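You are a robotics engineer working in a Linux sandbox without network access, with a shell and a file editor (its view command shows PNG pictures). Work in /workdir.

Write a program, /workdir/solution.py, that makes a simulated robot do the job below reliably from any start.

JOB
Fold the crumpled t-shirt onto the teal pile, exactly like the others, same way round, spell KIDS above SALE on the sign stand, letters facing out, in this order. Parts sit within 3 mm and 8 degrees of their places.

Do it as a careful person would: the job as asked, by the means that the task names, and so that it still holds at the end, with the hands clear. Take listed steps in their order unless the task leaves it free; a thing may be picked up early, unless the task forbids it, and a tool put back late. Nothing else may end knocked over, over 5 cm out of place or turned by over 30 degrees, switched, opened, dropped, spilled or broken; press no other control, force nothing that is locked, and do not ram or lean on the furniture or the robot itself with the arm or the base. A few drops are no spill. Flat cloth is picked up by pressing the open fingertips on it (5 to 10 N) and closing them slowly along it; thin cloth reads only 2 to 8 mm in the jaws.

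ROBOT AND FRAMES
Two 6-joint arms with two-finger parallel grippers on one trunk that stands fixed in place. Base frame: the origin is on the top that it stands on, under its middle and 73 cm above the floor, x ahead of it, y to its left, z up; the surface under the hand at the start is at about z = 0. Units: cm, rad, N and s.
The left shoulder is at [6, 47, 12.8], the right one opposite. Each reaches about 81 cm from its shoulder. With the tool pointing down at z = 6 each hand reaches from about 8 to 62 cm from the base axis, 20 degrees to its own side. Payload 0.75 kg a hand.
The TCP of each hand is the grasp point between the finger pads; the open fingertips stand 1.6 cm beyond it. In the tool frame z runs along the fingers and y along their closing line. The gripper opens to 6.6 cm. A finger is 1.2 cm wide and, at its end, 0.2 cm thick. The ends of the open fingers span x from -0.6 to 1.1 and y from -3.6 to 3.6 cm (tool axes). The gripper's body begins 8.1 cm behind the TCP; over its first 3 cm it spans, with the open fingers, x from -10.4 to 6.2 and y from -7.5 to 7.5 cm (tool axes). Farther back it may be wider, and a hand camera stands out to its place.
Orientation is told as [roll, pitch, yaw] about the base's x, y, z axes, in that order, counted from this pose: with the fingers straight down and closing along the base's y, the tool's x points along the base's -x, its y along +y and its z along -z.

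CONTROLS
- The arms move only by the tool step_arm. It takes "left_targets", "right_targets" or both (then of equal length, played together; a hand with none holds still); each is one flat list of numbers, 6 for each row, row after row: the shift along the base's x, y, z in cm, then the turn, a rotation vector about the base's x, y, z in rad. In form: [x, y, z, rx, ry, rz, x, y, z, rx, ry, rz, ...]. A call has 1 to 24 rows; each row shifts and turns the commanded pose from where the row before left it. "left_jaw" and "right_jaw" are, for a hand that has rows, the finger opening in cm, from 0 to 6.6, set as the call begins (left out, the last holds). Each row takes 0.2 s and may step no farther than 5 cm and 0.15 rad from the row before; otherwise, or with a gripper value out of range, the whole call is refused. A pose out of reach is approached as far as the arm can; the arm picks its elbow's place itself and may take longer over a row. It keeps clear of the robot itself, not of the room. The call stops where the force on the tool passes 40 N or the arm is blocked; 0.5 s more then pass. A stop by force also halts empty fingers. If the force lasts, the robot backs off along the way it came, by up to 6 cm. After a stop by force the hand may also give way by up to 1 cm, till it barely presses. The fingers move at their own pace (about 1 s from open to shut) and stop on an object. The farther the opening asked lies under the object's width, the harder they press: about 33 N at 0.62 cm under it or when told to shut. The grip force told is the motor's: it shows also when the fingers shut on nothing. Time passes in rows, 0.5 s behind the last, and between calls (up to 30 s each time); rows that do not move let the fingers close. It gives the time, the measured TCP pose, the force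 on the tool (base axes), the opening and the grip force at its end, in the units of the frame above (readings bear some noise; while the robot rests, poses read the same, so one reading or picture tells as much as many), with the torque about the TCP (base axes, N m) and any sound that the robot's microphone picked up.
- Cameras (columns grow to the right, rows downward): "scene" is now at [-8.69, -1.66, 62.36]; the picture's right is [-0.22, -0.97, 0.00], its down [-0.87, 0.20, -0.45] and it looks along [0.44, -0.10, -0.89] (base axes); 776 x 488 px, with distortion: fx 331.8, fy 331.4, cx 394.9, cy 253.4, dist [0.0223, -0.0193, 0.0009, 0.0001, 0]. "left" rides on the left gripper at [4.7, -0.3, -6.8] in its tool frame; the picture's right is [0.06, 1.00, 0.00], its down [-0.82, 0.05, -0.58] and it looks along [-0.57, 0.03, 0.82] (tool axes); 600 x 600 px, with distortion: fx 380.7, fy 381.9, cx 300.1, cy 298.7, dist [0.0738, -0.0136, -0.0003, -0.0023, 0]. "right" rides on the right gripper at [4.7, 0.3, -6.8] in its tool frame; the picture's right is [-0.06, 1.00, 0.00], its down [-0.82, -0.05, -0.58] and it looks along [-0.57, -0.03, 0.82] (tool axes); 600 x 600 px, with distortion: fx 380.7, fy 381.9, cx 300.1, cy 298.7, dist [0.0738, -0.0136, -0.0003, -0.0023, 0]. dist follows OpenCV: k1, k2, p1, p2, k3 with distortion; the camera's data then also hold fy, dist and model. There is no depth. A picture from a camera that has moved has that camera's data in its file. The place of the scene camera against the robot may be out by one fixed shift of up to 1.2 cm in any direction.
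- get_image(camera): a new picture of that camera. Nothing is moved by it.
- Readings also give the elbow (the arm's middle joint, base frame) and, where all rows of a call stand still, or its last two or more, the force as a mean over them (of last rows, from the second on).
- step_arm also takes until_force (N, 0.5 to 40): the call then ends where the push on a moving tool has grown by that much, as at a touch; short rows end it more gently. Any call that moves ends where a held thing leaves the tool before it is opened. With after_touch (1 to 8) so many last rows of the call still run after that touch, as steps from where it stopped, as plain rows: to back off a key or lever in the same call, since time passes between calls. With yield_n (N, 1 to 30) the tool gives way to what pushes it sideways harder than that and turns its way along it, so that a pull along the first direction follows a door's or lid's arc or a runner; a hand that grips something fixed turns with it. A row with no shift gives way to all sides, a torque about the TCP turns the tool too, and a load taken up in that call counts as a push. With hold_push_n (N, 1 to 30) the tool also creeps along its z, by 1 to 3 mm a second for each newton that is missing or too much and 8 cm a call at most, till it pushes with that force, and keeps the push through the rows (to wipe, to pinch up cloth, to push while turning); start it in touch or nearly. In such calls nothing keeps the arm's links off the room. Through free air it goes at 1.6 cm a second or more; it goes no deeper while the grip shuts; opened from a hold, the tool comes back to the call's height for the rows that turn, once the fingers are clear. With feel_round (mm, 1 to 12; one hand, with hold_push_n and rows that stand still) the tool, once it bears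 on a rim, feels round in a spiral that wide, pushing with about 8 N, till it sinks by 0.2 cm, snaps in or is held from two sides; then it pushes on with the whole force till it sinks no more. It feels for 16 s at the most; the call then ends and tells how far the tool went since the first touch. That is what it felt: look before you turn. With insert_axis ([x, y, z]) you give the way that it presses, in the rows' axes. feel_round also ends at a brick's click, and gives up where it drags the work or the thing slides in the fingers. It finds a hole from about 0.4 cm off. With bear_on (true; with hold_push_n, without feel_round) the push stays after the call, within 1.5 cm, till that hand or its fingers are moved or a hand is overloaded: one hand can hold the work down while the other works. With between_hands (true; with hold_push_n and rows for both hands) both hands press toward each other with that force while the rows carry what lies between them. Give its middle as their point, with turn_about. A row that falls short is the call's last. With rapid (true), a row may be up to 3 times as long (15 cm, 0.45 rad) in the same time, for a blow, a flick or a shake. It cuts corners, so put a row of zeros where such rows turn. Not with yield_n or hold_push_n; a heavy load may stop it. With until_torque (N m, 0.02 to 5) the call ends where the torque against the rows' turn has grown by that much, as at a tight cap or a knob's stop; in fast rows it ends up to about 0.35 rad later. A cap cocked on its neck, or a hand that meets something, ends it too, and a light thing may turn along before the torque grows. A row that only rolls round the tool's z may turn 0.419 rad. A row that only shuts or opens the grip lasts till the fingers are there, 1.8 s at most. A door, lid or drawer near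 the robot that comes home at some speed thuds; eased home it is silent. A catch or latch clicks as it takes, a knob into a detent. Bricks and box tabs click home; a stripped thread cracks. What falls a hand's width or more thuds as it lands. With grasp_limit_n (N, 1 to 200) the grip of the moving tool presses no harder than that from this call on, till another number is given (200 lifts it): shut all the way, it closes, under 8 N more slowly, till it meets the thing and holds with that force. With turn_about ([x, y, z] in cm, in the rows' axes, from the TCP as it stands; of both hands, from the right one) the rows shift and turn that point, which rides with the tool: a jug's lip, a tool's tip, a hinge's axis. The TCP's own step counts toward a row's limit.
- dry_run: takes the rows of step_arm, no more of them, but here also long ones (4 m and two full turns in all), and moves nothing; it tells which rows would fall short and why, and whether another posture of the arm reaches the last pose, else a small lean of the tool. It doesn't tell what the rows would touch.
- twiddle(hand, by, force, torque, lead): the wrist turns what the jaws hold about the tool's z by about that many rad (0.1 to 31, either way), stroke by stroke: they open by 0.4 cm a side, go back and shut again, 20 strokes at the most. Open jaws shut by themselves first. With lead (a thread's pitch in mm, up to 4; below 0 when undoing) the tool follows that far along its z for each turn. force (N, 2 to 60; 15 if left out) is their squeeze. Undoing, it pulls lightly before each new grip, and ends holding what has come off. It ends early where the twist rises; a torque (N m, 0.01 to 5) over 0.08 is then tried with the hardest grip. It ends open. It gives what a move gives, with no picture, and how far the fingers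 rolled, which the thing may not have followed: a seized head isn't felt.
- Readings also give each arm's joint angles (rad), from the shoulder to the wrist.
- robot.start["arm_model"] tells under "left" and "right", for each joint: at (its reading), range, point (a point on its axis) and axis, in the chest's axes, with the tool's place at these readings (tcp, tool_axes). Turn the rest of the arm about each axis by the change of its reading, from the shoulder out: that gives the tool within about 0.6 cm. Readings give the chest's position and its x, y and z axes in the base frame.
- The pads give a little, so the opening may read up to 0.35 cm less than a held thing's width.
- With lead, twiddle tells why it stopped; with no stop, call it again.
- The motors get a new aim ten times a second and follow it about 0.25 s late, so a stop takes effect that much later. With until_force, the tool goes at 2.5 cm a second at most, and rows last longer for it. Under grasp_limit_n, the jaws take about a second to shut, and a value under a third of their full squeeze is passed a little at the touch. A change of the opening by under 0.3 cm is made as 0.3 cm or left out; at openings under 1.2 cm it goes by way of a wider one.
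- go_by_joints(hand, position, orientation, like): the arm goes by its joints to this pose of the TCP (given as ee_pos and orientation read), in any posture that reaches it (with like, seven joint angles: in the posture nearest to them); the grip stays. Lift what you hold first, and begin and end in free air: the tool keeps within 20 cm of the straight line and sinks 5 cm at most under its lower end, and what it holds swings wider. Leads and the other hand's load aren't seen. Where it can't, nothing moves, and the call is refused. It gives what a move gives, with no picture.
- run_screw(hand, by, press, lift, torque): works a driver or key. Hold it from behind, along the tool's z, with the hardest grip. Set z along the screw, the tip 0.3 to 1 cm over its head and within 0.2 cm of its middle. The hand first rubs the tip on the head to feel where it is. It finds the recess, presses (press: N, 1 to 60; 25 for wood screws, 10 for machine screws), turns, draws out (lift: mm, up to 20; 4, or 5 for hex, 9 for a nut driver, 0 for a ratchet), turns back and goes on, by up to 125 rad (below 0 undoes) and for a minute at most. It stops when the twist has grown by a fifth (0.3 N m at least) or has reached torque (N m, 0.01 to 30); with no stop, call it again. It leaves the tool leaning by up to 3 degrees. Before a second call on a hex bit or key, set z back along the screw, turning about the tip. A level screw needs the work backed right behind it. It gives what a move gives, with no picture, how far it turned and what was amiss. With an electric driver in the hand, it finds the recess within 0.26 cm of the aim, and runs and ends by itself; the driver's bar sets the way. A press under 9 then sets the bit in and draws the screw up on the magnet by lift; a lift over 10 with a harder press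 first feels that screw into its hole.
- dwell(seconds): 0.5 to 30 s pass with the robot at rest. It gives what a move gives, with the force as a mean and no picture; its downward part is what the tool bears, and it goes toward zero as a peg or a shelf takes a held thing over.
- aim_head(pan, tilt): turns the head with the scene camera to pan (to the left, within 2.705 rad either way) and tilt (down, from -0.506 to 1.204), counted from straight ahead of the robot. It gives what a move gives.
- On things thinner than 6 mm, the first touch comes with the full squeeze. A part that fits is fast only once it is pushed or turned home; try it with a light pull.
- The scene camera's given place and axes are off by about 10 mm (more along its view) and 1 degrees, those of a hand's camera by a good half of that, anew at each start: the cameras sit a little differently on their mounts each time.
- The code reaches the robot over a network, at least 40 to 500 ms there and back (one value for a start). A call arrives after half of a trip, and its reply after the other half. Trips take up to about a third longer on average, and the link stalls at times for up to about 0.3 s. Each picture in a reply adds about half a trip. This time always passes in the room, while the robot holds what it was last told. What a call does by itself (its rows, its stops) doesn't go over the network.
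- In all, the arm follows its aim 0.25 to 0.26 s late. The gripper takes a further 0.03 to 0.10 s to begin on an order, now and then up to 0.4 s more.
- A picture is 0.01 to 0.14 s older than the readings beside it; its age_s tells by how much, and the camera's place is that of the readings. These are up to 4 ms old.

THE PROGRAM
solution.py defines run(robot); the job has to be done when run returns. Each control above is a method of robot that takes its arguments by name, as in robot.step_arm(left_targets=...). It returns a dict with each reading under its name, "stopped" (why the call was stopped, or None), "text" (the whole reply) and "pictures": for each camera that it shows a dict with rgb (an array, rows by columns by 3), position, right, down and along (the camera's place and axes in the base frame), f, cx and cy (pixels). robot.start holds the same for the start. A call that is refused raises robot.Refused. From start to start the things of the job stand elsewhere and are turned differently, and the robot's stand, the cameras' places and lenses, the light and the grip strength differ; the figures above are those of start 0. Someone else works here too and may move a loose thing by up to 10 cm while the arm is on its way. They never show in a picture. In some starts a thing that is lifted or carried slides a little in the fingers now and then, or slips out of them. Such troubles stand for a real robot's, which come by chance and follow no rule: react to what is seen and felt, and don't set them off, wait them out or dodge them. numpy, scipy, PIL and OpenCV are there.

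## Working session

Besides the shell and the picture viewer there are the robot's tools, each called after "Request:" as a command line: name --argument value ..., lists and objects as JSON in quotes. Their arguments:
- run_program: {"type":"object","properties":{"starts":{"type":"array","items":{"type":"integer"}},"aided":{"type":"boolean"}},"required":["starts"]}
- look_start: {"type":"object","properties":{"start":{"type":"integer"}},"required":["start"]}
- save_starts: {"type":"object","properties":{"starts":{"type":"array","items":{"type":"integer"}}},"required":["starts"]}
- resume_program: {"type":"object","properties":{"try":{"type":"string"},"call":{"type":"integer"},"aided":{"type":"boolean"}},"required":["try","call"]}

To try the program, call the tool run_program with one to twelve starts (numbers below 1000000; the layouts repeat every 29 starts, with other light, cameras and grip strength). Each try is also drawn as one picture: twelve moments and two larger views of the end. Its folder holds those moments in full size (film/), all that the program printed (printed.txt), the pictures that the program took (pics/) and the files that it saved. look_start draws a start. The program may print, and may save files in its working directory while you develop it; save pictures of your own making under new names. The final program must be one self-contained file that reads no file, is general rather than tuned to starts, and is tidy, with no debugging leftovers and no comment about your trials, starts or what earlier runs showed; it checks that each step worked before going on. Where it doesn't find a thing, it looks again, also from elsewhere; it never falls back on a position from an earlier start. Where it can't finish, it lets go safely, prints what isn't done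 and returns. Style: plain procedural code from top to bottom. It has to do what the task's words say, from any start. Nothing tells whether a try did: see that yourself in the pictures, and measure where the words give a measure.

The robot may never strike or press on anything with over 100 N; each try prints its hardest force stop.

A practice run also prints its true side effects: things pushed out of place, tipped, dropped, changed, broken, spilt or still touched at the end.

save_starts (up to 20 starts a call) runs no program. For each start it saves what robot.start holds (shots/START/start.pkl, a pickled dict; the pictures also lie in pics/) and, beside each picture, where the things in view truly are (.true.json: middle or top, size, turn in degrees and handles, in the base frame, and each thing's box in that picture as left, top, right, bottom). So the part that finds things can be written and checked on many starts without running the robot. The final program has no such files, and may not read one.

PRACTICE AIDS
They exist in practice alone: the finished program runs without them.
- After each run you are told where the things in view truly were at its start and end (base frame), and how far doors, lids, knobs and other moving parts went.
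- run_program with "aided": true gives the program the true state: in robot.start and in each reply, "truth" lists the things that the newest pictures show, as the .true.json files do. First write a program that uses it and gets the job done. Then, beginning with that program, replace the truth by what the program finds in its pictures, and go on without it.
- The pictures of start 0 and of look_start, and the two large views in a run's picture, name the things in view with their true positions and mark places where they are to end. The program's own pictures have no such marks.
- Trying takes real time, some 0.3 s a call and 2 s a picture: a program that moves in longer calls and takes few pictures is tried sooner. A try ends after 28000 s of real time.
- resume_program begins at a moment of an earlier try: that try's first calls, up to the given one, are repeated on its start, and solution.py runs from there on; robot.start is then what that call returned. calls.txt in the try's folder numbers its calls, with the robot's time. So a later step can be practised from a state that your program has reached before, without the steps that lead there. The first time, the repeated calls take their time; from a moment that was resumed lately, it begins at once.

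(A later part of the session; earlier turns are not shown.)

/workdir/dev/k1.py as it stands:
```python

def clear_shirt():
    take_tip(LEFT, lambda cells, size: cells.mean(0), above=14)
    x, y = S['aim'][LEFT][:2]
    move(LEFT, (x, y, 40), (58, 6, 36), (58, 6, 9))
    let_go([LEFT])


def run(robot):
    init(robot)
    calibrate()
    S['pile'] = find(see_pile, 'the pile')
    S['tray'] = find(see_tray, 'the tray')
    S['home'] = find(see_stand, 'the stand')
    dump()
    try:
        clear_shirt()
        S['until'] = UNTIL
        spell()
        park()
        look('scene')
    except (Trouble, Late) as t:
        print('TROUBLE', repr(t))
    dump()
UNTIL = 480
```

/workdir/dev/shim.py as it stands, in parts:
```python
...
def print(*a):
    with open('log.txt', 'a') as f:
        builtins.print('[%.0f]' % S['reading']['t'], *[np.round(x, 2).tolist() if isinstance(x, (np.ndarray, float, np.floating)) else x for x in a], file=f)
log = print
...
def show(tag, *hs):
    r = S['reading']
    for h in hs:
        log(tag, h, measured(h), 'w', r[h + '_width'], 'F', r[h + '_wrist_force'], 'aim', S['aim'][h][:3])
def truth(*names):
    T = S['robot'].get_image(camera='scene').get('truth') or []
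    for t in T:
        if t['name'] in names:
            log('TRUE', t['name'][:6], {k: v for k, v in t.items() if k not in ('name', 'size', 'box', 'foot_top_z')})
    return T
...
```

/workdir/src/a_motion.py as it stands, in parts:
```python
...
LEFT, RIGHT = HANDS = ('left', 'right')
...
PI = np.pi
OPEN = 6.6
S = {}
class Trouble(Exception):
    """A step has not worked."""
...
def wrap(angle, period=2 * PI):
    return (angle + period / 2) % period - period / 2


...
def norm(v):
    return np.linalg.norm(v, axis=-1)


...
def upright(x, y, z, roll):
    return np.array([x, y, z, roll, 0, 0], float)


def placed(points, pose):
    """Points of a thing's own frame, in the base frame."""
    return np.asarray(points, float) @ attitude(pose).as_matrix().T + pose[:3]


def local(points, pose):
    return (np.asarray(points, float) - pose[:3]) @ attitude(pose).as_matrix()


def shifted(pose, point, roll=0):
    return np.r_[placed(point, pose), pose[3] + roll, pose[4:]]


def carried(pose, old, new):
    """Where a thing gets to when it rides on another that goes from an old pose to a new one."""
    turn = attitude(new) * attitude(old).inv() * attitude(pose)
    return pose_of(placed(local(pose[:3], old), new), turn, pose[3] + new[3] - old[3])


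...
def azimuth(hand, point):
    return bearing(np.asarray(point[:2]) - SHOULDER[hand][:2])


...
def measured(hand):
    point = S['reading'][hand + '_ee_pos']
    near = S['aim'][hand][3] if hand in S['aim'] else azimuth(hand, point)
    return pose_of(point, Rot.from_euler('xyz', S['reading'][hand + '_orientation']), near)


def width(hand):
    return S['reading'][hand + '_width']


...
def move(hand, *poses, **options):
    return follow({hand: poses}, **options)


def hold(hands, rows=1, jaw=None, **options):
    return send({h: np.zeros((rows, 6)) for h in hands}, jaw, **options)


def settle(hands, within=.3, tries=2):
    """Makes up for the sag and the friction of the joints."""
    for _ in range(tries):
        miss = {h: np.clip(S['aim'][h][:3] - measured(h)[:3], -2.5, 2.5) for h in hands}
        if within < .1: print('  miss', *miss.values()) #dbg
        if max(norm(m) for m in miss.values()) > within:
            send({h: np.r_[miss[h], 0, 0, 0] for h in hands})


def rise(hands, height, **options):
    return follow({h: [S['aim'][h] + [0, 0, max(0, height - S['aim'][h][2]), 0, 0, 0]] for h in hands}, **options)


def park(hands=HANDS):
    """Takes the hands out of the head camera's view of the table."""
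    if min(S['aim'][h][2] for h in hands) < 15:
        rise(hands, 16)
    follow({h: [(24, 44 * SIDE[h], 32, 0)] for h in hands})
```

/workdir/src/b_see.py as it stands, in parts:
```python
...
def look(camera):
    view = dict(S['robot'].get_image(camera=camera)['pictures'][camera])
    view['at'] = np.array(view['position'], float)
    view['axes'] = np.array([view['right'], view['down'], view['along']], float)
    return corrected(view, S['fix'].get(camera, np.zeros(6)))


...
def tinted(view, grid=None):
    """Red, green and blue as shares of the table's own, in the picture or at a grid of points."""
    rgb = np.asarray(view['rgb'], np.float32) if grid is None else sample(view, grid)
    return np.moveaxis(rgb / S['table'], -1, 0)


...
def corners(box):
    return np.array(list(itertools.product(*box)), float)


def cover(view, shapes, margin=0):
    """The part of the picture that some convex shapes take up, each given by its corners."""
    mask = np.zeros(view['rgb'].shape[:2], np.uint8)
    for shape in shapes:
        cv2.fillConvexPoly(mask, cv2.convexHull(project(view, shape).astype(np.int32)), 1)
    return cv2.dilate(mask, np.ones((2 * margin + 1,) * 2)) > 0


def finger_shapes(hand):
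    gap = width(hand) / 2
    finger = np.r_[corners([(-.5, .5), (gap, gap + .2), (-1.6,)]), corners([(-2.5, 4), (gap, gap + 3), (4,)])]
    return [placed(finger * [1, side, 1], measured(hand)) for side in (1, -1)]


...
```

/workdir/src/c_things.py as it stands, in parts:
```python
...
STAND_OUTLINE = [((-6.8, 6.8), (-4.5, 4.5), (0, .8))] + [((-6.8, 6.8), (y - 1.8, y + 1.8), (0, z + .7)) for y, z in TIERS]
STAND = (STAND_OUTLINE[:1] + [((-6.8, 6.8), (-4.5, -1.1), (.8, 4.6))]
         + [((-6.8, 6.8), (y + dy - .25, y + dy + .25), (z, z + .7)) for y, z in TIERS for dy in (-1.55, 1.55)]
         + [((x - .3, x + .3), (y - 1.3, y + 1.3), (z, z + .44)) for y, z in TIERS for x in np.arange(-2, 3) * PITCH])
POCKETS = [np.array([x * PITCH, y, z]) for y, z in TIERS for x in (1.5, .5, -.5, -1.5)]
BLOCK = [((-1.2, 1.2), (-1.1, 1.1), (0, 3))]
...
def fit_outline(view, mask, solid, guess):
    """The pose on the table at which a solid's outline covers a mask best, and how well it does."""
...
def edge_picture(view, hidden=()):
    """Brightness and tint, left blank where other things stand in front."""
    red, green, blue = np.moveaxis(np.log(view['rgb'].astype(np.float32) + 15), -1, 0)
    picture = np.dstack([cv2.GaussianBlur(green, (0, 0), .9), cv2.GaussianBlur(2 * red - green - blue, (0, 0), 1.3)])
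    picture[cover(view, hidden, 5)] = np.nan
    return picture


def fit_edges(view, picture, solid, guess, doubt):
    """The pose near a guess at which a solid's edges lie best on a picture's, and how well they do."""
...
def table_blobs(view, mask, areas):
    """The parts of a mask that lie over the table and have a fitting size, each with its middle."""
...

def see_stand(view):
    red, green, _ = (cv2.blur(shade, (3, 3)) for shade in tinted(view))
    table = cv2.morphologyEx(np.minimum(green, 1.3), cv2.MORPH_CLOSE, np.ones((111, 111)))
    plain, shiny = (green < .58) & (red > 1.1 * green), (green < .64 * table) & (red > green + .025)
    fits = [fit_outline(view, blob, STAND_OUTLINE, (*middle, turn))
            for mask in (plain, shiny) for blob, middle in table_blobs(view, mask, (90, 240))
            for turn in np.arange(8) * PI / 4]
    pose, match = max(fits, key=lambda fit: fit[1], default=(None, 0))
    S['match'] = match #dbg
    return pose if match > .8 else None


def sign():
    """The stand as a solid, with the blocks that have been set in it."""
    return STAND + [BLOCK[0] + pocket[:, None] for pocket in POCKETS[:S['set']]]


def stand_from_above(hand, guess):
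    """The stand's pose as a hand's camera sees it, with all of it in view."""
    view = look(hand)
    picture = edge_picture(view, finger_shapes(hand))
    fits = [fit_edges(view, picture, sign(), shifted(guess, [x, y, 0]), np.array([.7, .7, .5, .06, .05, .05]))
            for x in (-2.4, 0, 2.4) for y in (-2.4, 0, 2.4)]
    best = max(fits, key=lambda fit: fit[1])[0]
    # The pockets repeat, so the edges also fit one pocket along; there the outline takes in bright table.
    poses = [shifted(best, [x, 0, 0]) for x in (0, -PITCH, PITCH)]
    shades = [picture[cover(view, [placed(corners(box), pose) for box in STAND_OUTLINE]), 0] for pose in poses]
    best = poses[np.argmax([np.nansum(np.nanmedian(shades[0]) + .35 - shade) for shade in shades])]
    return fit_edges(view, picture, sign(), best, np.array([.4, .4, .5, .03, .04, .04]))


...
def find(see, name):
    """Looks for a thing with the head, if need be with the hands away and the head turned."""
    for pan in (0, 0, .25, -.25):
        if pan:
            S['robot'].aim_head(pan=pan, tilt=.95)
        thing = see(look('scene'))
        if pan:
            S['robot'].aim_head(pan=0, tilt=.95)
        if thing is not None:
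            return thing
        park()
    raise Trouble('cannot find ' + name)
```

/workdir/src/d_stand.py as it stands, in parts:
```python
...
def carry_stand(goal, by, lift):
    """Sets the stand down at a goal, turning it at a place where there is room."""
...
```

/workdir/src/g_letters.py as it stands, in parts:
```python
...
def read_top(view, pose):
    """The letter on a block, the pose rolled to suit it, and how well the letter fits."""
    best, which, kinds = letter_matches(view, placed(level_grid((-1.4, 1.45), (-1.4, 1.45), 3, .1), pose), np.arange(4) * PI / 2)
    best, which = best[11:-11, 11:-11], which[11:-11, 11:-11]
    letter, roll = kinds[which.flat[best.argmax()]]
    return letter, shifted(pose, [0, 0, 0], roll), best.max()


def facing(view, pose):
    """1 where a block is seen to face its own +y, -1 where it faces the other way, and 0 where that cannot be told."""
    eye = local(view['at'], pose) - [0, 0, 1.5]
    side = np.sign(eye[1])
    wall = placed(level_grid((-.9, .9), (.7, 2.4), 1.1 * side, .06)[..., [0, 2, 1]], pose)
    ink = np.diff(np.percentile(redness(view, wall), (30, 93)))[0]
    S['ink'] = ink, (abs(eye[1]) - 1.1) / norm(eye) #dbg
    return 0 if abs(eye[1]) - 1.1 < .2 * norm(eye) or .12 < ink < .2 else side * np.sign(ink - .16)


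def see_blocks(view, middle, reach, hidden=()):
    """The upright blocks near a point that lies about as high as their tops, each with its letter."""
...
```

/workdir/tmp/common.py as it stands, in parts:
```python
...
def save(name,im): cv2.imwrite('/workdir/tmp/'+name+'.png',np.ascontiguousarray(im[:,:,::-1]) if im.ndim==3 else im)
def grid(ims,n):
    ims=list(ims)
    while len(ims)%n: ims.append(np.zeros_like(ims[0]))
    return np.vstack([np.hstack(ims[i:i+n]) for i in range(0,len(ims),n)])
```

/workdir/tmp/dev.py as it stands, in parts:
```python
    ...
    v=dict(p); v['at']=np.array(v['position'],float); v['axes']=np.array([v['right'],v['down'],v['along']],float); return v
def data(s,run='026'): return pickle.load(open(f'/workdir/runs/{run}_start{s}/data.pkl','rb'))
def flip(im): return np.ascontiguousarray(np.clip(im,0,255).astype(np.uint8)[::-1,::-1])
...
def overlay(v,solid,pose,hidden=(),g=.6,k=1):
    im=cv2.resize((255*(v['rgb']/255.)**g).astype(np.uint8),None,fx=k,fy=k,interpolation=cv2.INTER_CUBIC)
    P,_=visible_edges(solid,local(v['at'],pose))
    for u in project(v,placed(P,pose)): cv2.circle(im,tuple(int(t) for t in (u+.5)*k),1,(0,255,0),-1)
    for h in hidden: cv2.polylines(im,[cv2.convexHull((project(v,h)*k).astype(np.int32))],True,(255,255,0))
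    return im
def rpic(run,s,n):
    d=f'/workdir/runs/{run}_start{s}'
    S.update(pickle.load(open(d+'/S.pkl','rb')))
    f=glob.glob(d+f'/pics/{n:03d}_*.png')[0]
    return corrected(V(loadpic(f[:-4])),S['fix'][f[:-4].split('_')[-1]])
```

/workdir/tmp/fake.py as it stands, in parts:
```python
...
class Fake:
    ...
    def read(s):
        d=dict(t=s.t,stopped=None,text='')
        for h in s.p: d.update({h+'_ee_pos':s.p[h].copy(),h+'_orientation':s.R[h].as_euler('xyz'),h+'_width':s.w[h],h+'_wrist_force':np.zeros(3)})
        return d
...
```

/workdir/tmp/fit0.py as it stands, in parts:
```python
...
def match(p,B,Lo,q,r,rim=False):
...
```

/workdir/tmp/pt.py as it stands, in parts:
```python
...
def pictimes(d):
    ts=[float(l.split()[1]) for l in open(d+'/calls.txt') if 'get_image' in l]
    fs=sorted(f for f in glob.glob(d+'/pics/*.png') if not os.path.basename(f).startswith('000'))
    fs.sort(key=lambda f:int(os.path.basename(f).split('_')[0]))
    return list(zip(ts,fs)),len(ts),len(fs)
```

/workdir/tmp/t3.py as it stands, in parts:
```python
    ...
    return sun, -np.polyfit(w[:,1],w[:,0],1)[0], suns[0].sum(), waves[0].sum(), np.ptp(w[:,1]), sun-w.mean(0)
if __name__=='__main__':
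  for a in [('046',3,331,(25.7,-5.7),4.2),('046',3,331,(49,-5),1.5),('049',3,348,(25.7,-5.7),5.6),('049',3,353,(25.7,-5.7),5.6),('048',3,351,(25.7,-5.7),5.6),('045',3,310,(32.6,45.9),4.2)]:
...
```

```bash
cd /workdir; for s in 15 20 55 36 2; do echo == $s; grep -E "aim \[.*\] 0|miss|TROUBLE|\] the " runs/057_start$s/log.txt | grep -v "grip right" | tail -14 | sed -E 's/(aim \[[^]]*\] [0-9.]+) .*/\1/' | cut -c1-110; done; echo == 44; grep -vE "held|aim|miss|see " runs/057_start44/log.txt | tail -22 | cut -c1-130
```

```text
== 15
[119]   miss [-0.01, -0.27, -0.26]
[119]   miss [0.03, 0.01, 0.53]
[120]   miss [0.12, 0.22, 0.55]
[121] aim [-0.09, -0.01, 1.83, 0.0, 0.0, -0.0] 0.84
[122]   miss [-0.1, -0.09, -0.65]
[123]   miss [-0.13, -0.15, -0.1]
[124]   miss [0.0, 0.09, 0.53]
[125] aim [-0.29, 0.1, 0.75, 0.0, -0.01, -0.0] 0.83
[126]   miss [0.15, -0.01, -0.42]
[126]   miss [0.09, -0.14, -0.41]
[127]   miss [-0.1, -0.25, -0.25]
[128] aim [0.02, -0.04, 0.42, 0.0, 0.0, 0.0] 0.81
[128] the block does not go into its pocket
[128] TROUBLE Trouble('the block does not go into its pocket')
== 20
[141]   miss [0.05, -0.12, -0.07]
[141]   miss [-0.0, -0.13, -0.08]
[142]   miss [-0.0, -0.14, 0.13]
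[143] aim [-0.18, 0.09, 0.88, 0.01, -0.03, 0.0] 0.74
[144]   miss [-0.01, 0.11, 0.71]
[145]   miss [0.1, 0.28, 0.55]
[146]   miss [-0.05, -0.15, -0.56]
[147] aim [0.56, -0.11, 1.64, 0.0, 0.12, -0.0] 0.76
[148]   miss [-0.01, 0.21, -0.62]
[149]   miss [-0.03, 0.03, -0.19]
[150]   miss [0.01, 0.01, -0.04]
[150] aim [0.04, -0.01, 1.23, -0.0, 0.01, 0.0] 0.76
[150] the block does not go into its pocket
[150] TROUBLE Trouble('the block does not go into its pocket')
== 55
[153]   miss [-0.11, -0.13, -0.11]
[154]   miss [-0.08, -0.02, 0.02]
[155]   miss [-0.06, 0.02, 0.03]
[155] aim [-0.28, 0.03, 1.01, -0.01, 0.01, 0.01] 0.83
[156]   miss [0.06, 0.16, -0.22]
[157]   miss [-0.01, -0.0, -0.46]
[158]   miss [-0.09, -0.15, -0.48]
[159] aim [-0.62, 0.12, 1.25, -0.01, 0.06, 0.04] 0.82
[160]   miss [0.08, 0.27, 0.15]
[161]   miss [-0.04, -0.04, -0.04]
[161]   miss [-0.04, -0.04, -0.04]
[161] aim [-0.65, 0.23, 1.16, 0.01, 0.02, -0.01] 0.81
[161] the block does not go into its pocket
[161] TROUBLE Trouble('the block does not go into its pocket')
== 36
[279]   miss [-0.35, 0.11, -0.19]
[280]   miss [-0.11, -0.01, -0.19]
[280]   miss [-0.03, 0.02, -0.05]
[280] aim [-0.25, 0.01, 1.02, -0.01, 0.02, -0.01] 0.68
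[282]   miss [0.3, 0.14, -0.17]
[282]   miss [0.19, -0.06, -0.38]
[283]   miss [0.08, -0.09, -0.22]
[284] aim [-0.33, 0.05, 1.4, 0.01, 0.04, 0.03] 0.69
[285]   miss [-0.33, 0.28, 0.28]
[286]   miss [-0.14, 0.03, 0.1]
[286]   miss [-0.01, -0.05, 0.09]
[287] aim [-0.63, 0.2, 1.45, 0.01, 0.03, 0.01] 0.63
[287] the block does not go into its pocket
[287] TROUBLE Trouble('the block does not go into its pocket')
== 2
[386]   miss [0.23, 0.58, 0.25]
[388]   miss [0.11, 0.1, 0.12]
[388]   miss [0.03, -0.1, -0.09]
[390] aim [0.47, -0.13, 1.35, -0.01, -0.02, -0.0] 0.67
[392]   miss [-0.06, -0.46, 0.09]
[393]   miss [0.08, 0.29, 0.47]
[394]   miss [0.12, 0.39, 0.37]
[395] aim [0.36, -0.23, 1.53, -0.01, -0.01, 0.0] 0.66
[397]   miss [-0.12, -0.26, 0.01]
[398]   miss [0.04, 0.03, 0.13]
[399]   miss [0.06, 0.07, 0.08]
[400] aim [-0.02, 0.18, 0.61, -0.01, -0.0, -0.01] 0.75
[400] the block does not go into its pocket
[400] TROUBLE Trouble('the block does not go into its pocket')
== 44
[136] LETTER I
[140] first [-0.19, 0.66, 0.23, -0.05, -0.01, -0.03]
[140] hover [40.65, -38.6, 0.25, 1.2, 0.02, 0.01] 0.88 I 0.9 [-0.35, -0.48, 12.89]
[143] hover [40.81, -38.77, 0.24, 1.19, 0.0, 0.0] 0.94 I 0.93 [0.06, 0.35, 5.9]
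[146] hover [40.8, -38.68, 0.2, 1.2, -0.01, 0.01] 0.9 I 0.89 [-0.11, 0.06, 5.98]
[177] LETTER D
[180] first [-0.22, 0.57, -0.0, -0.0, 0.01, -0.0]
[180] hover [32.94, -34.82, 0.11, 1.4, -0.0, 0.01] 0.9 D 0.79 [-0.76, -0.02, 11.44]
[184] hover [33.08, -34.94, 0.18, 1.4, -0.01, -0.0] 0.92 L 0.77 [0.03, 0.23, 5.92]
[210] LETTER S
[214] first [-0.3, 0.57, -0.01, -0.01, -0.01, -0.0]
[214] hover [39.75, -29.73, 0.18, 1.4, -0.01, 0.01] 0.89 S 0.79 [-0.33, -0.37, 11.72]
[217] hover [39.89, -29.8, 0.24, 1.4, -0.01, 0.0] 0.89 S 0.87 [-0.01, 0.15, 5.76]
[245] LETTER S
[286] cannot find the letter S
[286] LETTER S
[328] cannot find the letter S
[328] LETTER S
[370] cannot find the letter S
[370] LETTER S
[413] cannot find the letter S
[413] TROUBLE Trouble('the letter S is not set')
```

```bash
cd /workdir/tmp && cat > a1.py <<'E'
# usage: a1.py RUN:start:first:last  (indices into the list of 'aim' lines)
from dev import *
import re
def aims(run,s):
    d=f'/workdir/runs/{run}_start{s}'
    t={}
    for l in open(d+'/calls.txt'):
        w=l.split()
        if w and w[0].isdigit(): t[int(w[0])]=(float(w[1]),w[3])
    pics=[n for n in t if t[n][1]=='get_image']
    files=sorted(glob.glob(d+'/pics/*.png')); files=[f for f in files if not f.split('/')[-1].startswith('000')]
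    out=[]; k=-1
    assert len(files)==len(pics),(len(files),len(pics))
    for l in open(d+'/log.txt'):
        if 'LETTER' in l: k+=1
        m=re.match(r'\[(\d+)\] aim (\[.*?\]) ([\d.]+) (\[.*?\])',l)
        if m:
            i=np.argmin([abs(t[n][0]-int(m[1])) for n in pics])
            out.append((int(files[i].split('/')[-1][:3]),np.array(eval(m[2])),float(m[3]),np.array(eval(m[4])),k))
    return out
if __name__=='__main__':
  ims=[]
  for a in sys.argv[1:]:
    run,s,i,j=a.split(':')
    for n,off,m,st,k in aims(run,s)[int(i):int(j) or None]:
        v=rpic(run,s,n); S['set']=k
        im=overlay(v,sign(),st)[:400,130:470].copy()
        cv2.putText(im,f'{s}:{n} {off[:3]} {m}',(2,390),0,.45,(255,255,0)); ims.append(im)
  save('m',grid(ims,4))
E
python a1.py 057:55:-8:0 057:36:-4:0
```

```text
(no output)
```

View /workdir/tmp/m.png

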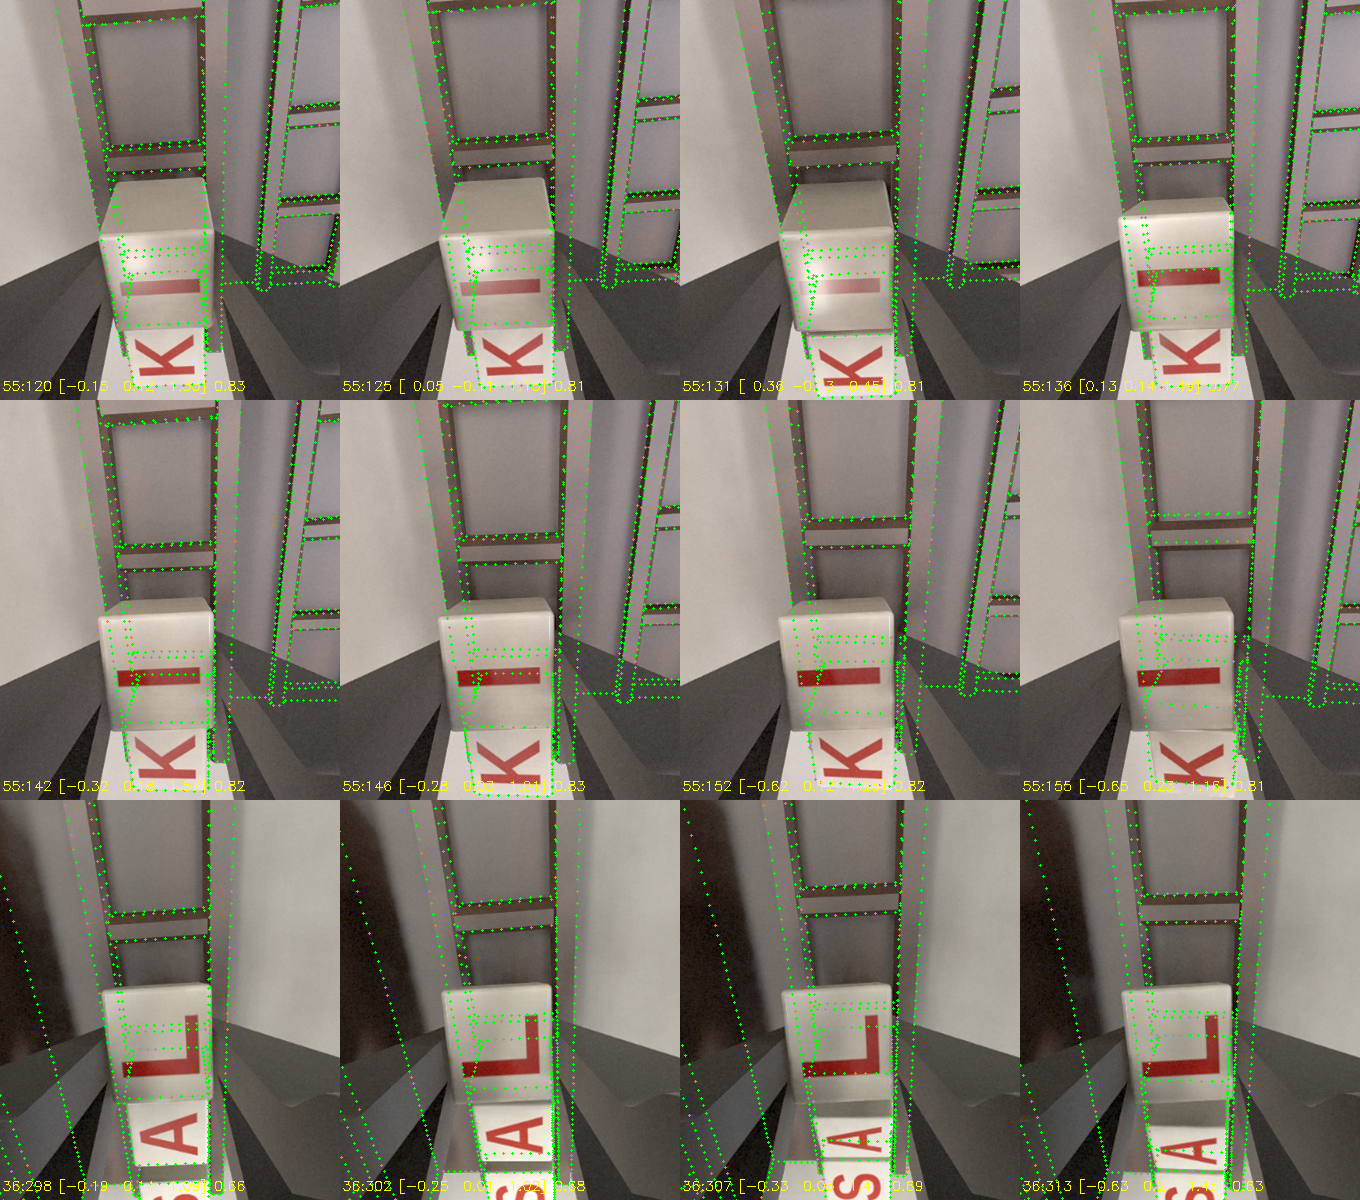

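```bash
cd /workdir/tmp && python - <<'E'
from a1 import *
for s in (4,28,2,36,44,20,55):
    A=aims('057',s)
    print(s,' '.join('%d:(%.2f %.2f %.2f)'%(sum(b[4]==a[4] for b in A),*a[1][:3]) for i,a in enumerate(A) if i+1==len(A) or A[i+1][4]!=a[4]))
    # descents
    print('   ',' '.join('(%.2f %.2f)>(%.2f %.2f %.2f)'%(*a[1][:2],*b[1][:3]) for a,b in zip(A,A[1:]) if a[4]==b[4] and abs(a[1][0])<.16 and abs(a[1][1])<.11 and a[1][2]<1.7 and b[1][2]>.15))
E
cd ..; grep -h "slipped\|straight\|not where\|not in the grip\|not go down" runs/057_*/log.txt; for s in 4 28 2 36 44; do grep held runs/057_start$s/log.txt | awk 'NR%6==1' | cut -d' ' -f3-9 | tr '\n' ' ' | cut -c1-420; echo; done;  grep "see S" runs/057_start44/log.txt | sed -n 1,12p | cut -c1-140
```

```text
4 4:(-0.15 0.06 -0.10) 3:(0.01 0.04 -0.05) 5:(0.02 -0.04 -0.01) 3:(0.02 -0.00 -0.04) 3:(0.02 0.06 -0.10) 3:(0.10 -0.00 -0.01) 3:(0.02 0.05 -0.14) 3:(-0.03 0.02 0.10)
    (0.10 -0.08)>(0.04 0.09 0.44)
28 4:(0.11 0.08 0.00) 3:(0.05 0.05 -0.16) 6:(0.10 0.00 0.05) 4:(0.06 0.02 -0.08) 3:(0.09 0.03 -0.00) 6:(0.15 0.04 -0.02) 7:(-0.06 -0.03 -0.05) 5:(0.01 -0.02 -0.01)
    (0.02 0.06)>(0.35 -0.17 0.51)
2 8:(0.07 0.05 -0.13) 3:(0.12 -0.09 0.12) 3:(0.03 -0.00 -0.01) 3:(0.05 -0.00 -0.06) 3:(0.01 0.05 -0.02) 3:(-0.02 -0.00 0.08) 3:(0.03 -0.05 -0.06) 9:(-0.02 0.18 0.61)
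    (-0.05 -0.00)>(0.37 -0.34 0.59)
36 6:(0.14 -0.03 -0.01) 3:(0.11 0.07 -0.11) 3:(-0.07 -0.12 0.18) 3:(0.00 -0.05 0.12) 3:(-0.05 -0.04 0.06) 4:(0.01 -0.04 -0.06) 9:(-0.63 0.20 1.45)
    (0.03 -0.05)>(-0.07 -0.12 0.18)
44 5:(0.04 0.04 -0.08) 4:(0.04 -0.10 0.12) 4:(-0.01 0.00 -0.05) 4:(0.04 0.05 -0.07)
    
20 3:(0.05 -0.11 -0.05) 9:(0.04 -0.01 1.23)
    (-0.10 0.02)>(0.34 -0.17 0.57)
55 3:(0.03 -0.03 -0.11) 9:(-0.65 0.23 1.16)
    
[0.03, 0.01, -3.24, -3.15, -0.01, -0.01] 0.84 [0.09, -0.14, -3.15, 0.0, 0.05, -0.01] 0.89 [-0.19, -0.04, -3.29, -0.0, -0.02, 0.01] 0.82 [-0.18, -0.05, -3.2, 0.01, -0.0, 0.02] 0.86 [-0.04, -0.06, -3.26, -0.0, -0.02, 0.02] 0.89 

[0.02, 0.09, -3.25, 0.0, -0.02, -0.0] 0.86 [0.02, 0.0, -3.15, 0.0, -0.01, -0.01] 0.94 [0.07, 0.02, -3.25, 0.0, 0.01, -0.02] 0.9 [0.11, 0.12, -3.26, -3.15, -0.06, 0.02] 0.88 [-0.15, 0.06, -3.16, -0.0, 0.01, 0.0] 0.86 [0.21, 0.06, -3.21, 0.01, 0.08, -0.0] 0.8 [0.03, 0.05, -3.14, 0.01, -0.01, 0.0] 0.88 

[-0.22, 0.06, -3.23, 0.01, -0.01, -0.01] 0.9 [-0.23, 0.03, -3.1, 0.01, -0.01, -0.01] 0.95 [-0.43, 0.1, -3.21, 0.0, -0.03, 0.01] 0.92 [0.04, 0.11, -3.12, 0.0, -0.0, 0.01] 0.94 [-0.07, 0.08, -3.2, 0.0, 0.0, 0.01] 0.92 [-0.2, 0.07, -2.85, 0.0, -0.03, -0.01] 0.93 

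[-0.04, -0.08, -3.21, 0.0, -0.01, 0.01] 0.9 [0.1, -0.05, -3.13, -0.0, -0.0, 0.03] 0.79 [-0.08, -0.03, -3.46, 0.01, -0.02, 0.02] 0.86 [-0.21, -0.07, -3.19, 0.0, -0.01, -0.0] 0.96 [-0.03, -0.1, -3.12, -0.0, 0.09, -0.0] 0.89 [-1.61, 0.32, -2.64, -0.02, 0.05, 0.11] 0.68 

[0.41, -0.03, -3.28, 0.0, -0.01, -0.02] 0.84 [0.07, 0.03, -2.92, 0.0, -0.03, 0.02] 0.93 [-0.19, 0.0, -3.06, 0.0, 0.0, 0.01] 0.93 

[90] see S [40.05, -30.3, 0.19, 1.41, 0.01, 0.01] 1.0 (np.float64(0.44982979774475096), np.float64(0.399552345801719))
[90] see S [41.41, -34.69, 0.02, 2.6, 0.02, 0.02] 0 (np.float64(0.1635402011871338), np.float64(0.3096254393953263))
[249] see S [41.45, -34.69, -0.03, 2.6, 0.02, 0.03] 0 (np.float64(0.1830141353607178), np.float64(0.3025057958775895))
[258] see S [41.22, -34.91, 0.14, 2.6, 0.02, 0.02] 0 (np.float64(0.07803437232971193), np.float64(0.009196372847444277))
[291] see S [41.46, -34.73, -0.02, 2.61, 0.02, 0.02] 0 (np.float64(0.18965909719467164), np.float64(0.3180006392584394))
[300] see S [41.23, -34.9, 0.17, 2.6, 0.02, 0.02] 0 (np.float64(0.09333756446838379), np.float64(0.010002075107872486))
[333] see S [41.44, -34.69, -0.08, 2.6, 0.01, 0.02] 0 (np.float64(0.17795256614685065), np.float64(0.3193753385126175))
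[342] see S [41.22, -34.9, 0.17, 2.6, 0.01, 0.02] 0 (np.float64(0.06932230949401857), np.float64(0.009584789179984725))
[375] see S [41.42, -34.71, 0.02, 2.59, 0.02, 0.02] 0 (np.float64(0.19201503753662152), np.float64(0.321385679250291))
[384] see S [41.21, -34.9, 0.14, 2.6, 0.01, 0.01] 0 (np.float64(0.08148558616638188), np.float64(0.010845337264726234))
```

```bash
cd /workdir/tmp && python - <<'E'
from dev import *
ims=[]
for s in (4,28):
    n=int(sorted(glob.glob(f'/workdir/runs/057_start{s}/pics/*scene.png'))[-1].split('/')[-1][:3])
    v=rpic('057',s,n); p=see_stand(v); print(p,S['match'])
    red, green, _ = (cv2.blur(shade, (3, 3)) for shade in tinted(v))
    table = cv2.morphologyEx(np.minimum(green, 1.3), cv2.MORPH_CLOSE, np.ones((111, 111)))
    plain, shiny = (green < .58) & (red > 1.1 * green), (green < .64 * table) & (red > green + .025)
    ims.append(cv2.resize(np.hstack([v['rgb'][260:370,350:480],np.uint8(255*np.dstack([plain,shiny,red>green+.08]))[260:370,350:480]]),None,fx=3,fy=3,interpolation=cv2.INTER_CUBIC))
save('m',grid(ims,1))
E
```

```text
None 0.7263913626970165
[26.4  -4.67  0.   -1.61  0.    0.  ] 0.8080258736187261
```

View /workdir/tmp/m.png

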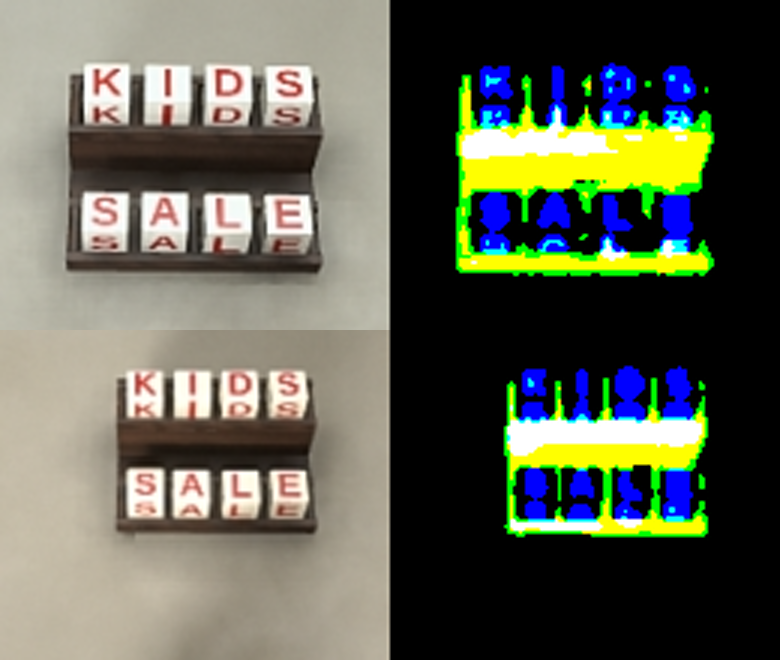

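```bash
cd /workdir && python - <<'E'
s=open('src/c_things.py').read()
a=s.index("def see_stand"); b=s.index("def stand_from_above")
s=s[:a]+'''def set_blocks():
    """The blocks that have been set in the stand, as boxes of its own frame."""
    return [BLOCK[0] + pocket[:, None] for pocket in POCKETS[:S['set']]]


def see_stand(view):
    red, green, _ = (cv2.blur(shade, (3, 3)) for shade in tinted(view))
    table = cv2.morphologyEx(np.minimum(green, 1.3), cv2.MORPH_CLOSE, np.ones((111, 111)))
    plain, shiny = (green < .58) & (red > 1.1 * green), (green < .64 * table) & (red > green + .025)
    letters = (cv2.morphologyEx(red - green, cv2.MORPH_TOPHAT, np.ones((15, 15))) > .1) & (S['set'] > 0)
    letters = cv2.dilate(np.uint8(letters), np.ones((5, 5))) > 0
    fits = [fit_outline(view, blob, STAND_OUTLINE + set_blocks(), (*middle, turn))
            for mask in (plain, shiny) for blob, middle in table_blobs(view, mask | letters, (90, 260))
            for turn in np.arange(8) * PI / 4]
    pose, match = max(fits, key=lambda fit: fit[1], default=(None, 0))
    S['match'] = match #dbg
    return pose if match > .78 else None


'''+s[b:]
s=s.replace("sign()","STAND + set_blocks()")
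s=s.replace('''    shades = [picture[cover(view, [placed(corners(box), pose) for box in STAND_OUTLINE]), 0] for pose in poses]
''','''    masks = [[cover(view, [placed(corners(box), pose) for box in solid]) for solid in (STAND_OUTLINE, set_blocks())] for pose in poses]
    shades = [picture[stand & ~blocks, 0] for stand, blocks in masks]
''')
open('src/c_things.py','w').write(s)
s=open('src/d_stand.py').read()
s=s.replace("sign()","STAND + set_blocks()")
open('src/d_stand.py','w').write(s)
s=open('src/a_motion.py').read()
s=s.replace("        if within < .1: print('  miss', *miss.values()) #dbg\n","")
open('src/a_motion.py','w').write(s)
s=open('src/g_letters.py').read()
s=s.replace("    return 0 if abs(eye[1]) - 1.1 < .2 * norm(eye) or .12 < ink < .2 else side * np.sign(ink - .16)","    return side * np.sign(ink - .1)")
s=s.replace('''"""1 where a block is seen to face its own +y, -1 where it faces the other way, and 0 where that cannot be told."""''','''"""1 where a block faces its own +y and -1 where it faces the other way, going by the face that the camera sees."""''')
s=s.replace("    S['ink'] = ink, (abs(eye[1]) - 1.1) / norm(eye) #dbg","    print('ink', ink, (abs(eye[1]) - 1.1) / norm(eye)) #dbg")
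open('src/g_letters.py','w').write(s)
E
sed -i 's/sign()/STAND+set_blocks()/' tmp/a1.py
cat > src/h_sign.py <<'E'


# ---------------------------------------------------------------- spelling the sign

WORDS = 'KIDS' 'SALE'
STAND_AT_HAND = upright(26, -3.5, 0, PI / 2)
BLOCK_GRIP = np.array([0, 0, 3.2])
LOOKOUTS = ((-6, 0), (-15, -3), (-2, -7), (-3, 8), (-15, -11), (-13, 14), (-24, 0), (-3, 22), (-18, 30), (0, 36))
UP = np.array([0, 0, 1., 0, 0, 0])
NOWHERE = np.zeros(6)


def find_block(letter):
    """Looks over the tray and round it from one place after another, till a letter shows."""
    for offset in LOOKOUTS:
        if letter in S['blocks']:
            break
        spot = S['tray'].mean(0) + offset
        rise([RIGHT], 14)
        move(RIGHT, (*spot, 19, 0), jaw=OPEN)
        for seen, pose in see_blocks(look(RIGHT), np.r_[spot + [4, 0], 3.3], 14, finger_shapes(RIGHT)):
            print('see', seen, pose) #dbg
            if (abs(local(pose[:3], S['stand'])[:2]) > [7, 5]).any():
                S['blocks'].setdefault(seen, pose)
    if letter not in S['blocks']:
        raise Trouble('cannot find the letter ' + letter)
    return S['blocks'].pop(letter)


def wrist_roll(pose):
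    """The pose with its roll counted so that the right wrist can take it."""
    way = azimuth(RIGHT, pose)
    return np.r_[pose[:3], way + wrap(pose[3] - way), pose[4:]]


def over_block(block, offset):
    """A pose of the hand with its fingers along a block's front and back."""
    return wrist_roll(shifted(block, BLOCK_GRIP + offset, PI * (abs(wrap(block[3] - azimuth(RIGHT, block))) > 2.6)))


def follow_block(letter, block, starts, doubt):
    """Looks at a block that should be near a pose. Gives the view and the block's pose."""
    view = look(RIGHT)
    picture = edge_picture(view, finger_shapes(RIGHT))
    block, match = max((fit_edges(view, picture, BLOCK, shifted(block, [x, y, 0]), doubt * np.array([1, 1, 1, .15, .09, .09]))
                        for x in starts for y in starts), key=lambda fit: fit[1])
    seen, rolled, legible = read_top(view, block)
    print('hover', block, match, seen, legible, local(measured(RIGHT)[:3], block)) #dbg
    if match < .5 or legible > .82 and (seen != letter or abs(wrap(rolled[3] - block[3], PI if seen in 'SI' else 2 * PI)) > 1):
        raise Trouble('the block is not where it was')
    return view, block


def approach_block(letter, block):
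    """Comes near a block from its front or its back, to see which it is. Gives the block's pose."""
    side = np.sign(local([20, -20, 0], block)[1])
    rise([RIGHT], 14)
    move(RIGHT, over_block(upright(*block[:4]), [0, 7.5 * side, 9]), jaw=OPEN)
    view, block = follow_block(letter, block, (-1.3, 0, 1.3), .5)
    return shifted(block, [0, 0, 0], PI * (letter in 'SI' and facing(view, block) < 0))


def grip_block(letter, block):
    """Takes a block by its front and back. Gives its pose in the hand."""
    for attempt in range(5):
        hover = over_block(block, [0, 0, 2.7])
        move(RIGHT, *[hover + 4 * UP] * (attempt == 0), hover, step=3, jaw=3.5)
        settle([RIGHT], .2)
        _, block = follow_block(letter, block, (0,), .4)
        off = local(measured(RIGHT)[:3], block) - BLOCK_GRIP
        if abs(off[0]) < .3 and abs(off[1]) < .25:
            break
    S['aim'][RIGHT][:3] = measured(RIGHT)[:3]
    if not move(RIGHT, S['aim'][RIGHT] - off[2] * UP, step=1):
        raise Trouble('the fingers do not go down beside the block')
    settle([RIGHT], .3, 1)
    hold([RIGHT], 1, 0)
    show('grip', RIGHT) #dbg
    if abs(width(RIGHT) - 2.1) > .35:
        raise Trouble('the block is not in the grip')
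    return upright(*-BLOCK_GRIP, PI * (np.cos(block[3] - hover[3]) < 0))


def block_in_hand(view, held):
    """The pose of the block in the hand; it may have slid or tipped between the fingers."""
    if width(RIGHT) < 1.7:
        raise Trouble('the block has slipped out')
    picture, hand = edge_picture(view), measured(RIGHT)
    guesses = [carried(held, np.r_[0, 0, -1, 0, 0, 0], np.r_[0, 0, -1, 0, tip, 0]) for tip in (0, -.25, .25)]
    block, match = max((fit_edges(view, picture, BLOCK, carried(guess, NOWHERE, hand), np.array([.3, .3, .4, .02, .07, .07])) for guess in guesses),
                       key=lambda fit: fit[1])
    print('held', carried(block, hand, NOWHERE), match) #dbg
    if match < .5:
        raise Trouble('the block does not sit well in the hand')
    return carried(block, hand, NOWHERE)


def off_pocket(view, block, doubt):
    """Finds the stand in a view, and gives a block's pose from the next pocket."""
    picture = edge_picture(view, finger_shapes(RIGHT) + [placed(corners(BLOCK[0]), block)])
    stand, match = fit_edges(view, picture, STAND + set_blocks(), S['stand'], doubt * np.array([1, 1, 1, .07, .06, .06]))
    off = carried(block, shifted(stand, POCKETS[S['set']]), NOWHERE)
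    print('aim', off, match, stand) #dbg
    if match < .5:
        raise Trouble('the hand does not see the stand')
    S['stand'] = stand
    return np.r_[off[:3], wrap(off[3]), off[4:]]


def sight_block(held, doubt=.3):
    view = look(RIGHT)
    held = block_in_hand(view, held)
    return held, off_pocket(view, carried(held, NOWHERE, measured(RIGHT)), doubt)


def over_pocket(held, height):
    """The pose of the hand that has its block at a height over the next pocket."""
    return wrist_roll(carried(NOWHERE, held, shifted(S['stand'], POCKETS[S['set']] + [0, 0, height])))


def set_block(held):
    """Stands the held block in the next pocket and lets go. Gives its pose, as seen from just above."""
    rise([RIGHT], 13, step=2.5)
    high = over_pocket(held, 11 - POCKETS[S['set']][2])
    move(RIGHT, high, over_pocket(held, 3.8))
    held, off = sight_block(held, .7)
    for attempt in range(8):
        # The joints stick, so each try comes down the same way from above, shifted by the last one's miss.
        S['aim'][RIGHT] = start = measured(RIGHT)
        lift = [start + (3.8 - off[2]) * UP, over_pocket(held, 3.8)] * (attempt > 0)
        move(RIGHT, *lift, over_pocket(held, 1.35), step=1.3)
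        held, off = sight_block(held)
        if (abs(off[[0, 1, 3]]) < np.array([.18, .12, .045]) * (1 + attempt / 6)).all():
            S['aim'][RIGHT] = measured(RIGHT)
            move(RIGHT, over_pocket(held, -.25), step=.8)
            held, off = sight_block(held)
            if off[2] < .33 and abs(off[0]) < .2:
                break
    else:
        raise Trouble('the block does not go into its pocket')
    block = carried(held, NOWHERE, measured(RIGHT))
    hold([RIGHT], 1, 3.1)
    move(RIGHT, S['aim'][RIGHT] + 3.2 * UP, step=1.5)
    return block


def seat_block(letter, held):
    """Sets a block, and takes it up again while it does not sit flat in its pocket."""
    for _ in range(3):
        view, block = follow_block(letter, set_block(held), (0,), .3)
        off = off_pocket(view, block, .3)
        if (abs(off) < [.25, .2, .22, .08, .07, .07]).all():
            return
        held = grip_block(letter, block)
    raise Trouble('the block does not sit in its pocket')


def put_block_aside():
    """Stands a block that the hand still holds on the table, between the stand and the tray."""
    if 1.7 < width(RIGHT) < 2.6:
        rise([RIGHT], 13, step=2.5)
        move(RIGHT, (20, -20, 13), (20, -20, 5))
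        move(RIGHT, (20, -20, 2.8), step=.8)
        hold([RIGHT], 1, 4)
    rise([RIGHT], 16, step=2.5)


def survey_stand():
    """Has the stand brought within the right hand's reach, and finds it with that hand's camera."""
    park([RIGHT])
    stand = carry_stand(STAND_AT_HAND, (26, 6), 3 if S['set'] == 0 else 1.2)
    move(RIGHT, wrist_roll(shifted(stand, [-2.5, 0, 18])), jaw=OPEN)
    S['stand'], match = stand_from_above(RIGHT, stand)
    S['blocks'] = {}
    print('stand', S['stand'], match) #dbg
    if match < .55:
        raise Trouble('the hand does not see the stand')


def spell():
    """Sets the letters one by one, and takes a fresh look at everything where a step fails."""
    sure = False
    for letter in WORDS:
        print('LETTER', letter) #dbg
        for _ in range(4):
            try:
                if not sure:
                    survey_stand()
                seat_block(letter, grip_block(letter, approach_block(letter, find_block(letter))))
                sure = True
                break
            except Trouble as trouble:
                print(trouble)
                put_block_aside()
                sure = False
        else:
            raise Trouble('the letter %s is not set' % letter)
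        S['set'] += 1
    rise([RIGHT], 16, step=2.5)
    park([RIGHT])
E
python - <<'E'
s=open('/workdir/dev/k1.py').read()
s=s.replace("""        park()
        look('scene')""","""        look('scene')
        truth('sign stand')
        p = carry_stand(S['home'], STAND_AT_HAND[:2], 1.2)
        print('home', p, S['home'])""").replace("UNTIL = 480","UNTIL = 600")
open('/workdir/dev/k1.py','w').write(s)
E
cd tmp; python - <<'E'
from dev import *
for s in (4,28):
    n=int(sorted(glob.glob(f'/workdir/runs/057_start{s}/pics/*scene.png'))[-1].split('/')[-1][:3])
    v=rpic('057',s,n); p=see_stand(v); print(p,S['match'],S['set'])
    p,m=fit_edges(v,edge_picture(v),STAND+set_blocks(),p,np.array([.7,.7,.7,.05,.02,.02]))
    print(p,m,[(lambda r:(r[0],round(r[2],2),round(r[1][3],1)))(read_top(v,shifted(p,k))) for k in POCKETS])
E
```

```text
[25.56 -3.61  0.    1.56  0.    0.  ] 0.9519047464003811 8
[25.1  -3.64  0.89  1.56 -0.03  0.01] 0.8815847384993787 [('K', np.float64(0.94), np.float64(1.6)), ('I', np.float64(0.96), np.float64(1.6)), ('D', np.float64(0.92), np.float64(1.6)), ('S', np.float64(0.88), np.float64(1.6)), ('S', np.float64(0.86), np.float64(1.6)), ('A', np.float64(0.9), np.float64(1.6)), ('L', np.float64(0.84), np.float64(1.6)), ('E', np.float64(0.86), np.float64(1.6))]
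[26.56 -4.61  0.    1.56  0.    0.  ] 0.952623653422912 8
[26.2  -4.61  0.22  1.55 -0.04 -0.01] 0.9368074320097606 [('K', np.float64(0.79), np.float64(1.6)), ('I', np.float64(0.92), np.float64(1.6)), ('D', np.float64(0.85), np.float64(1.6)), ('S', np.float64(0.78), np.float64(1.6)), ('S', np.float64(0.78), np.float64(1.6)), ('A', np.float64(0.83), np.float64(1.6)), ('L', np.float64(0.9), np.float64(1.6)), ('L', np.float64(0.83), np.float64(1.6))]
```

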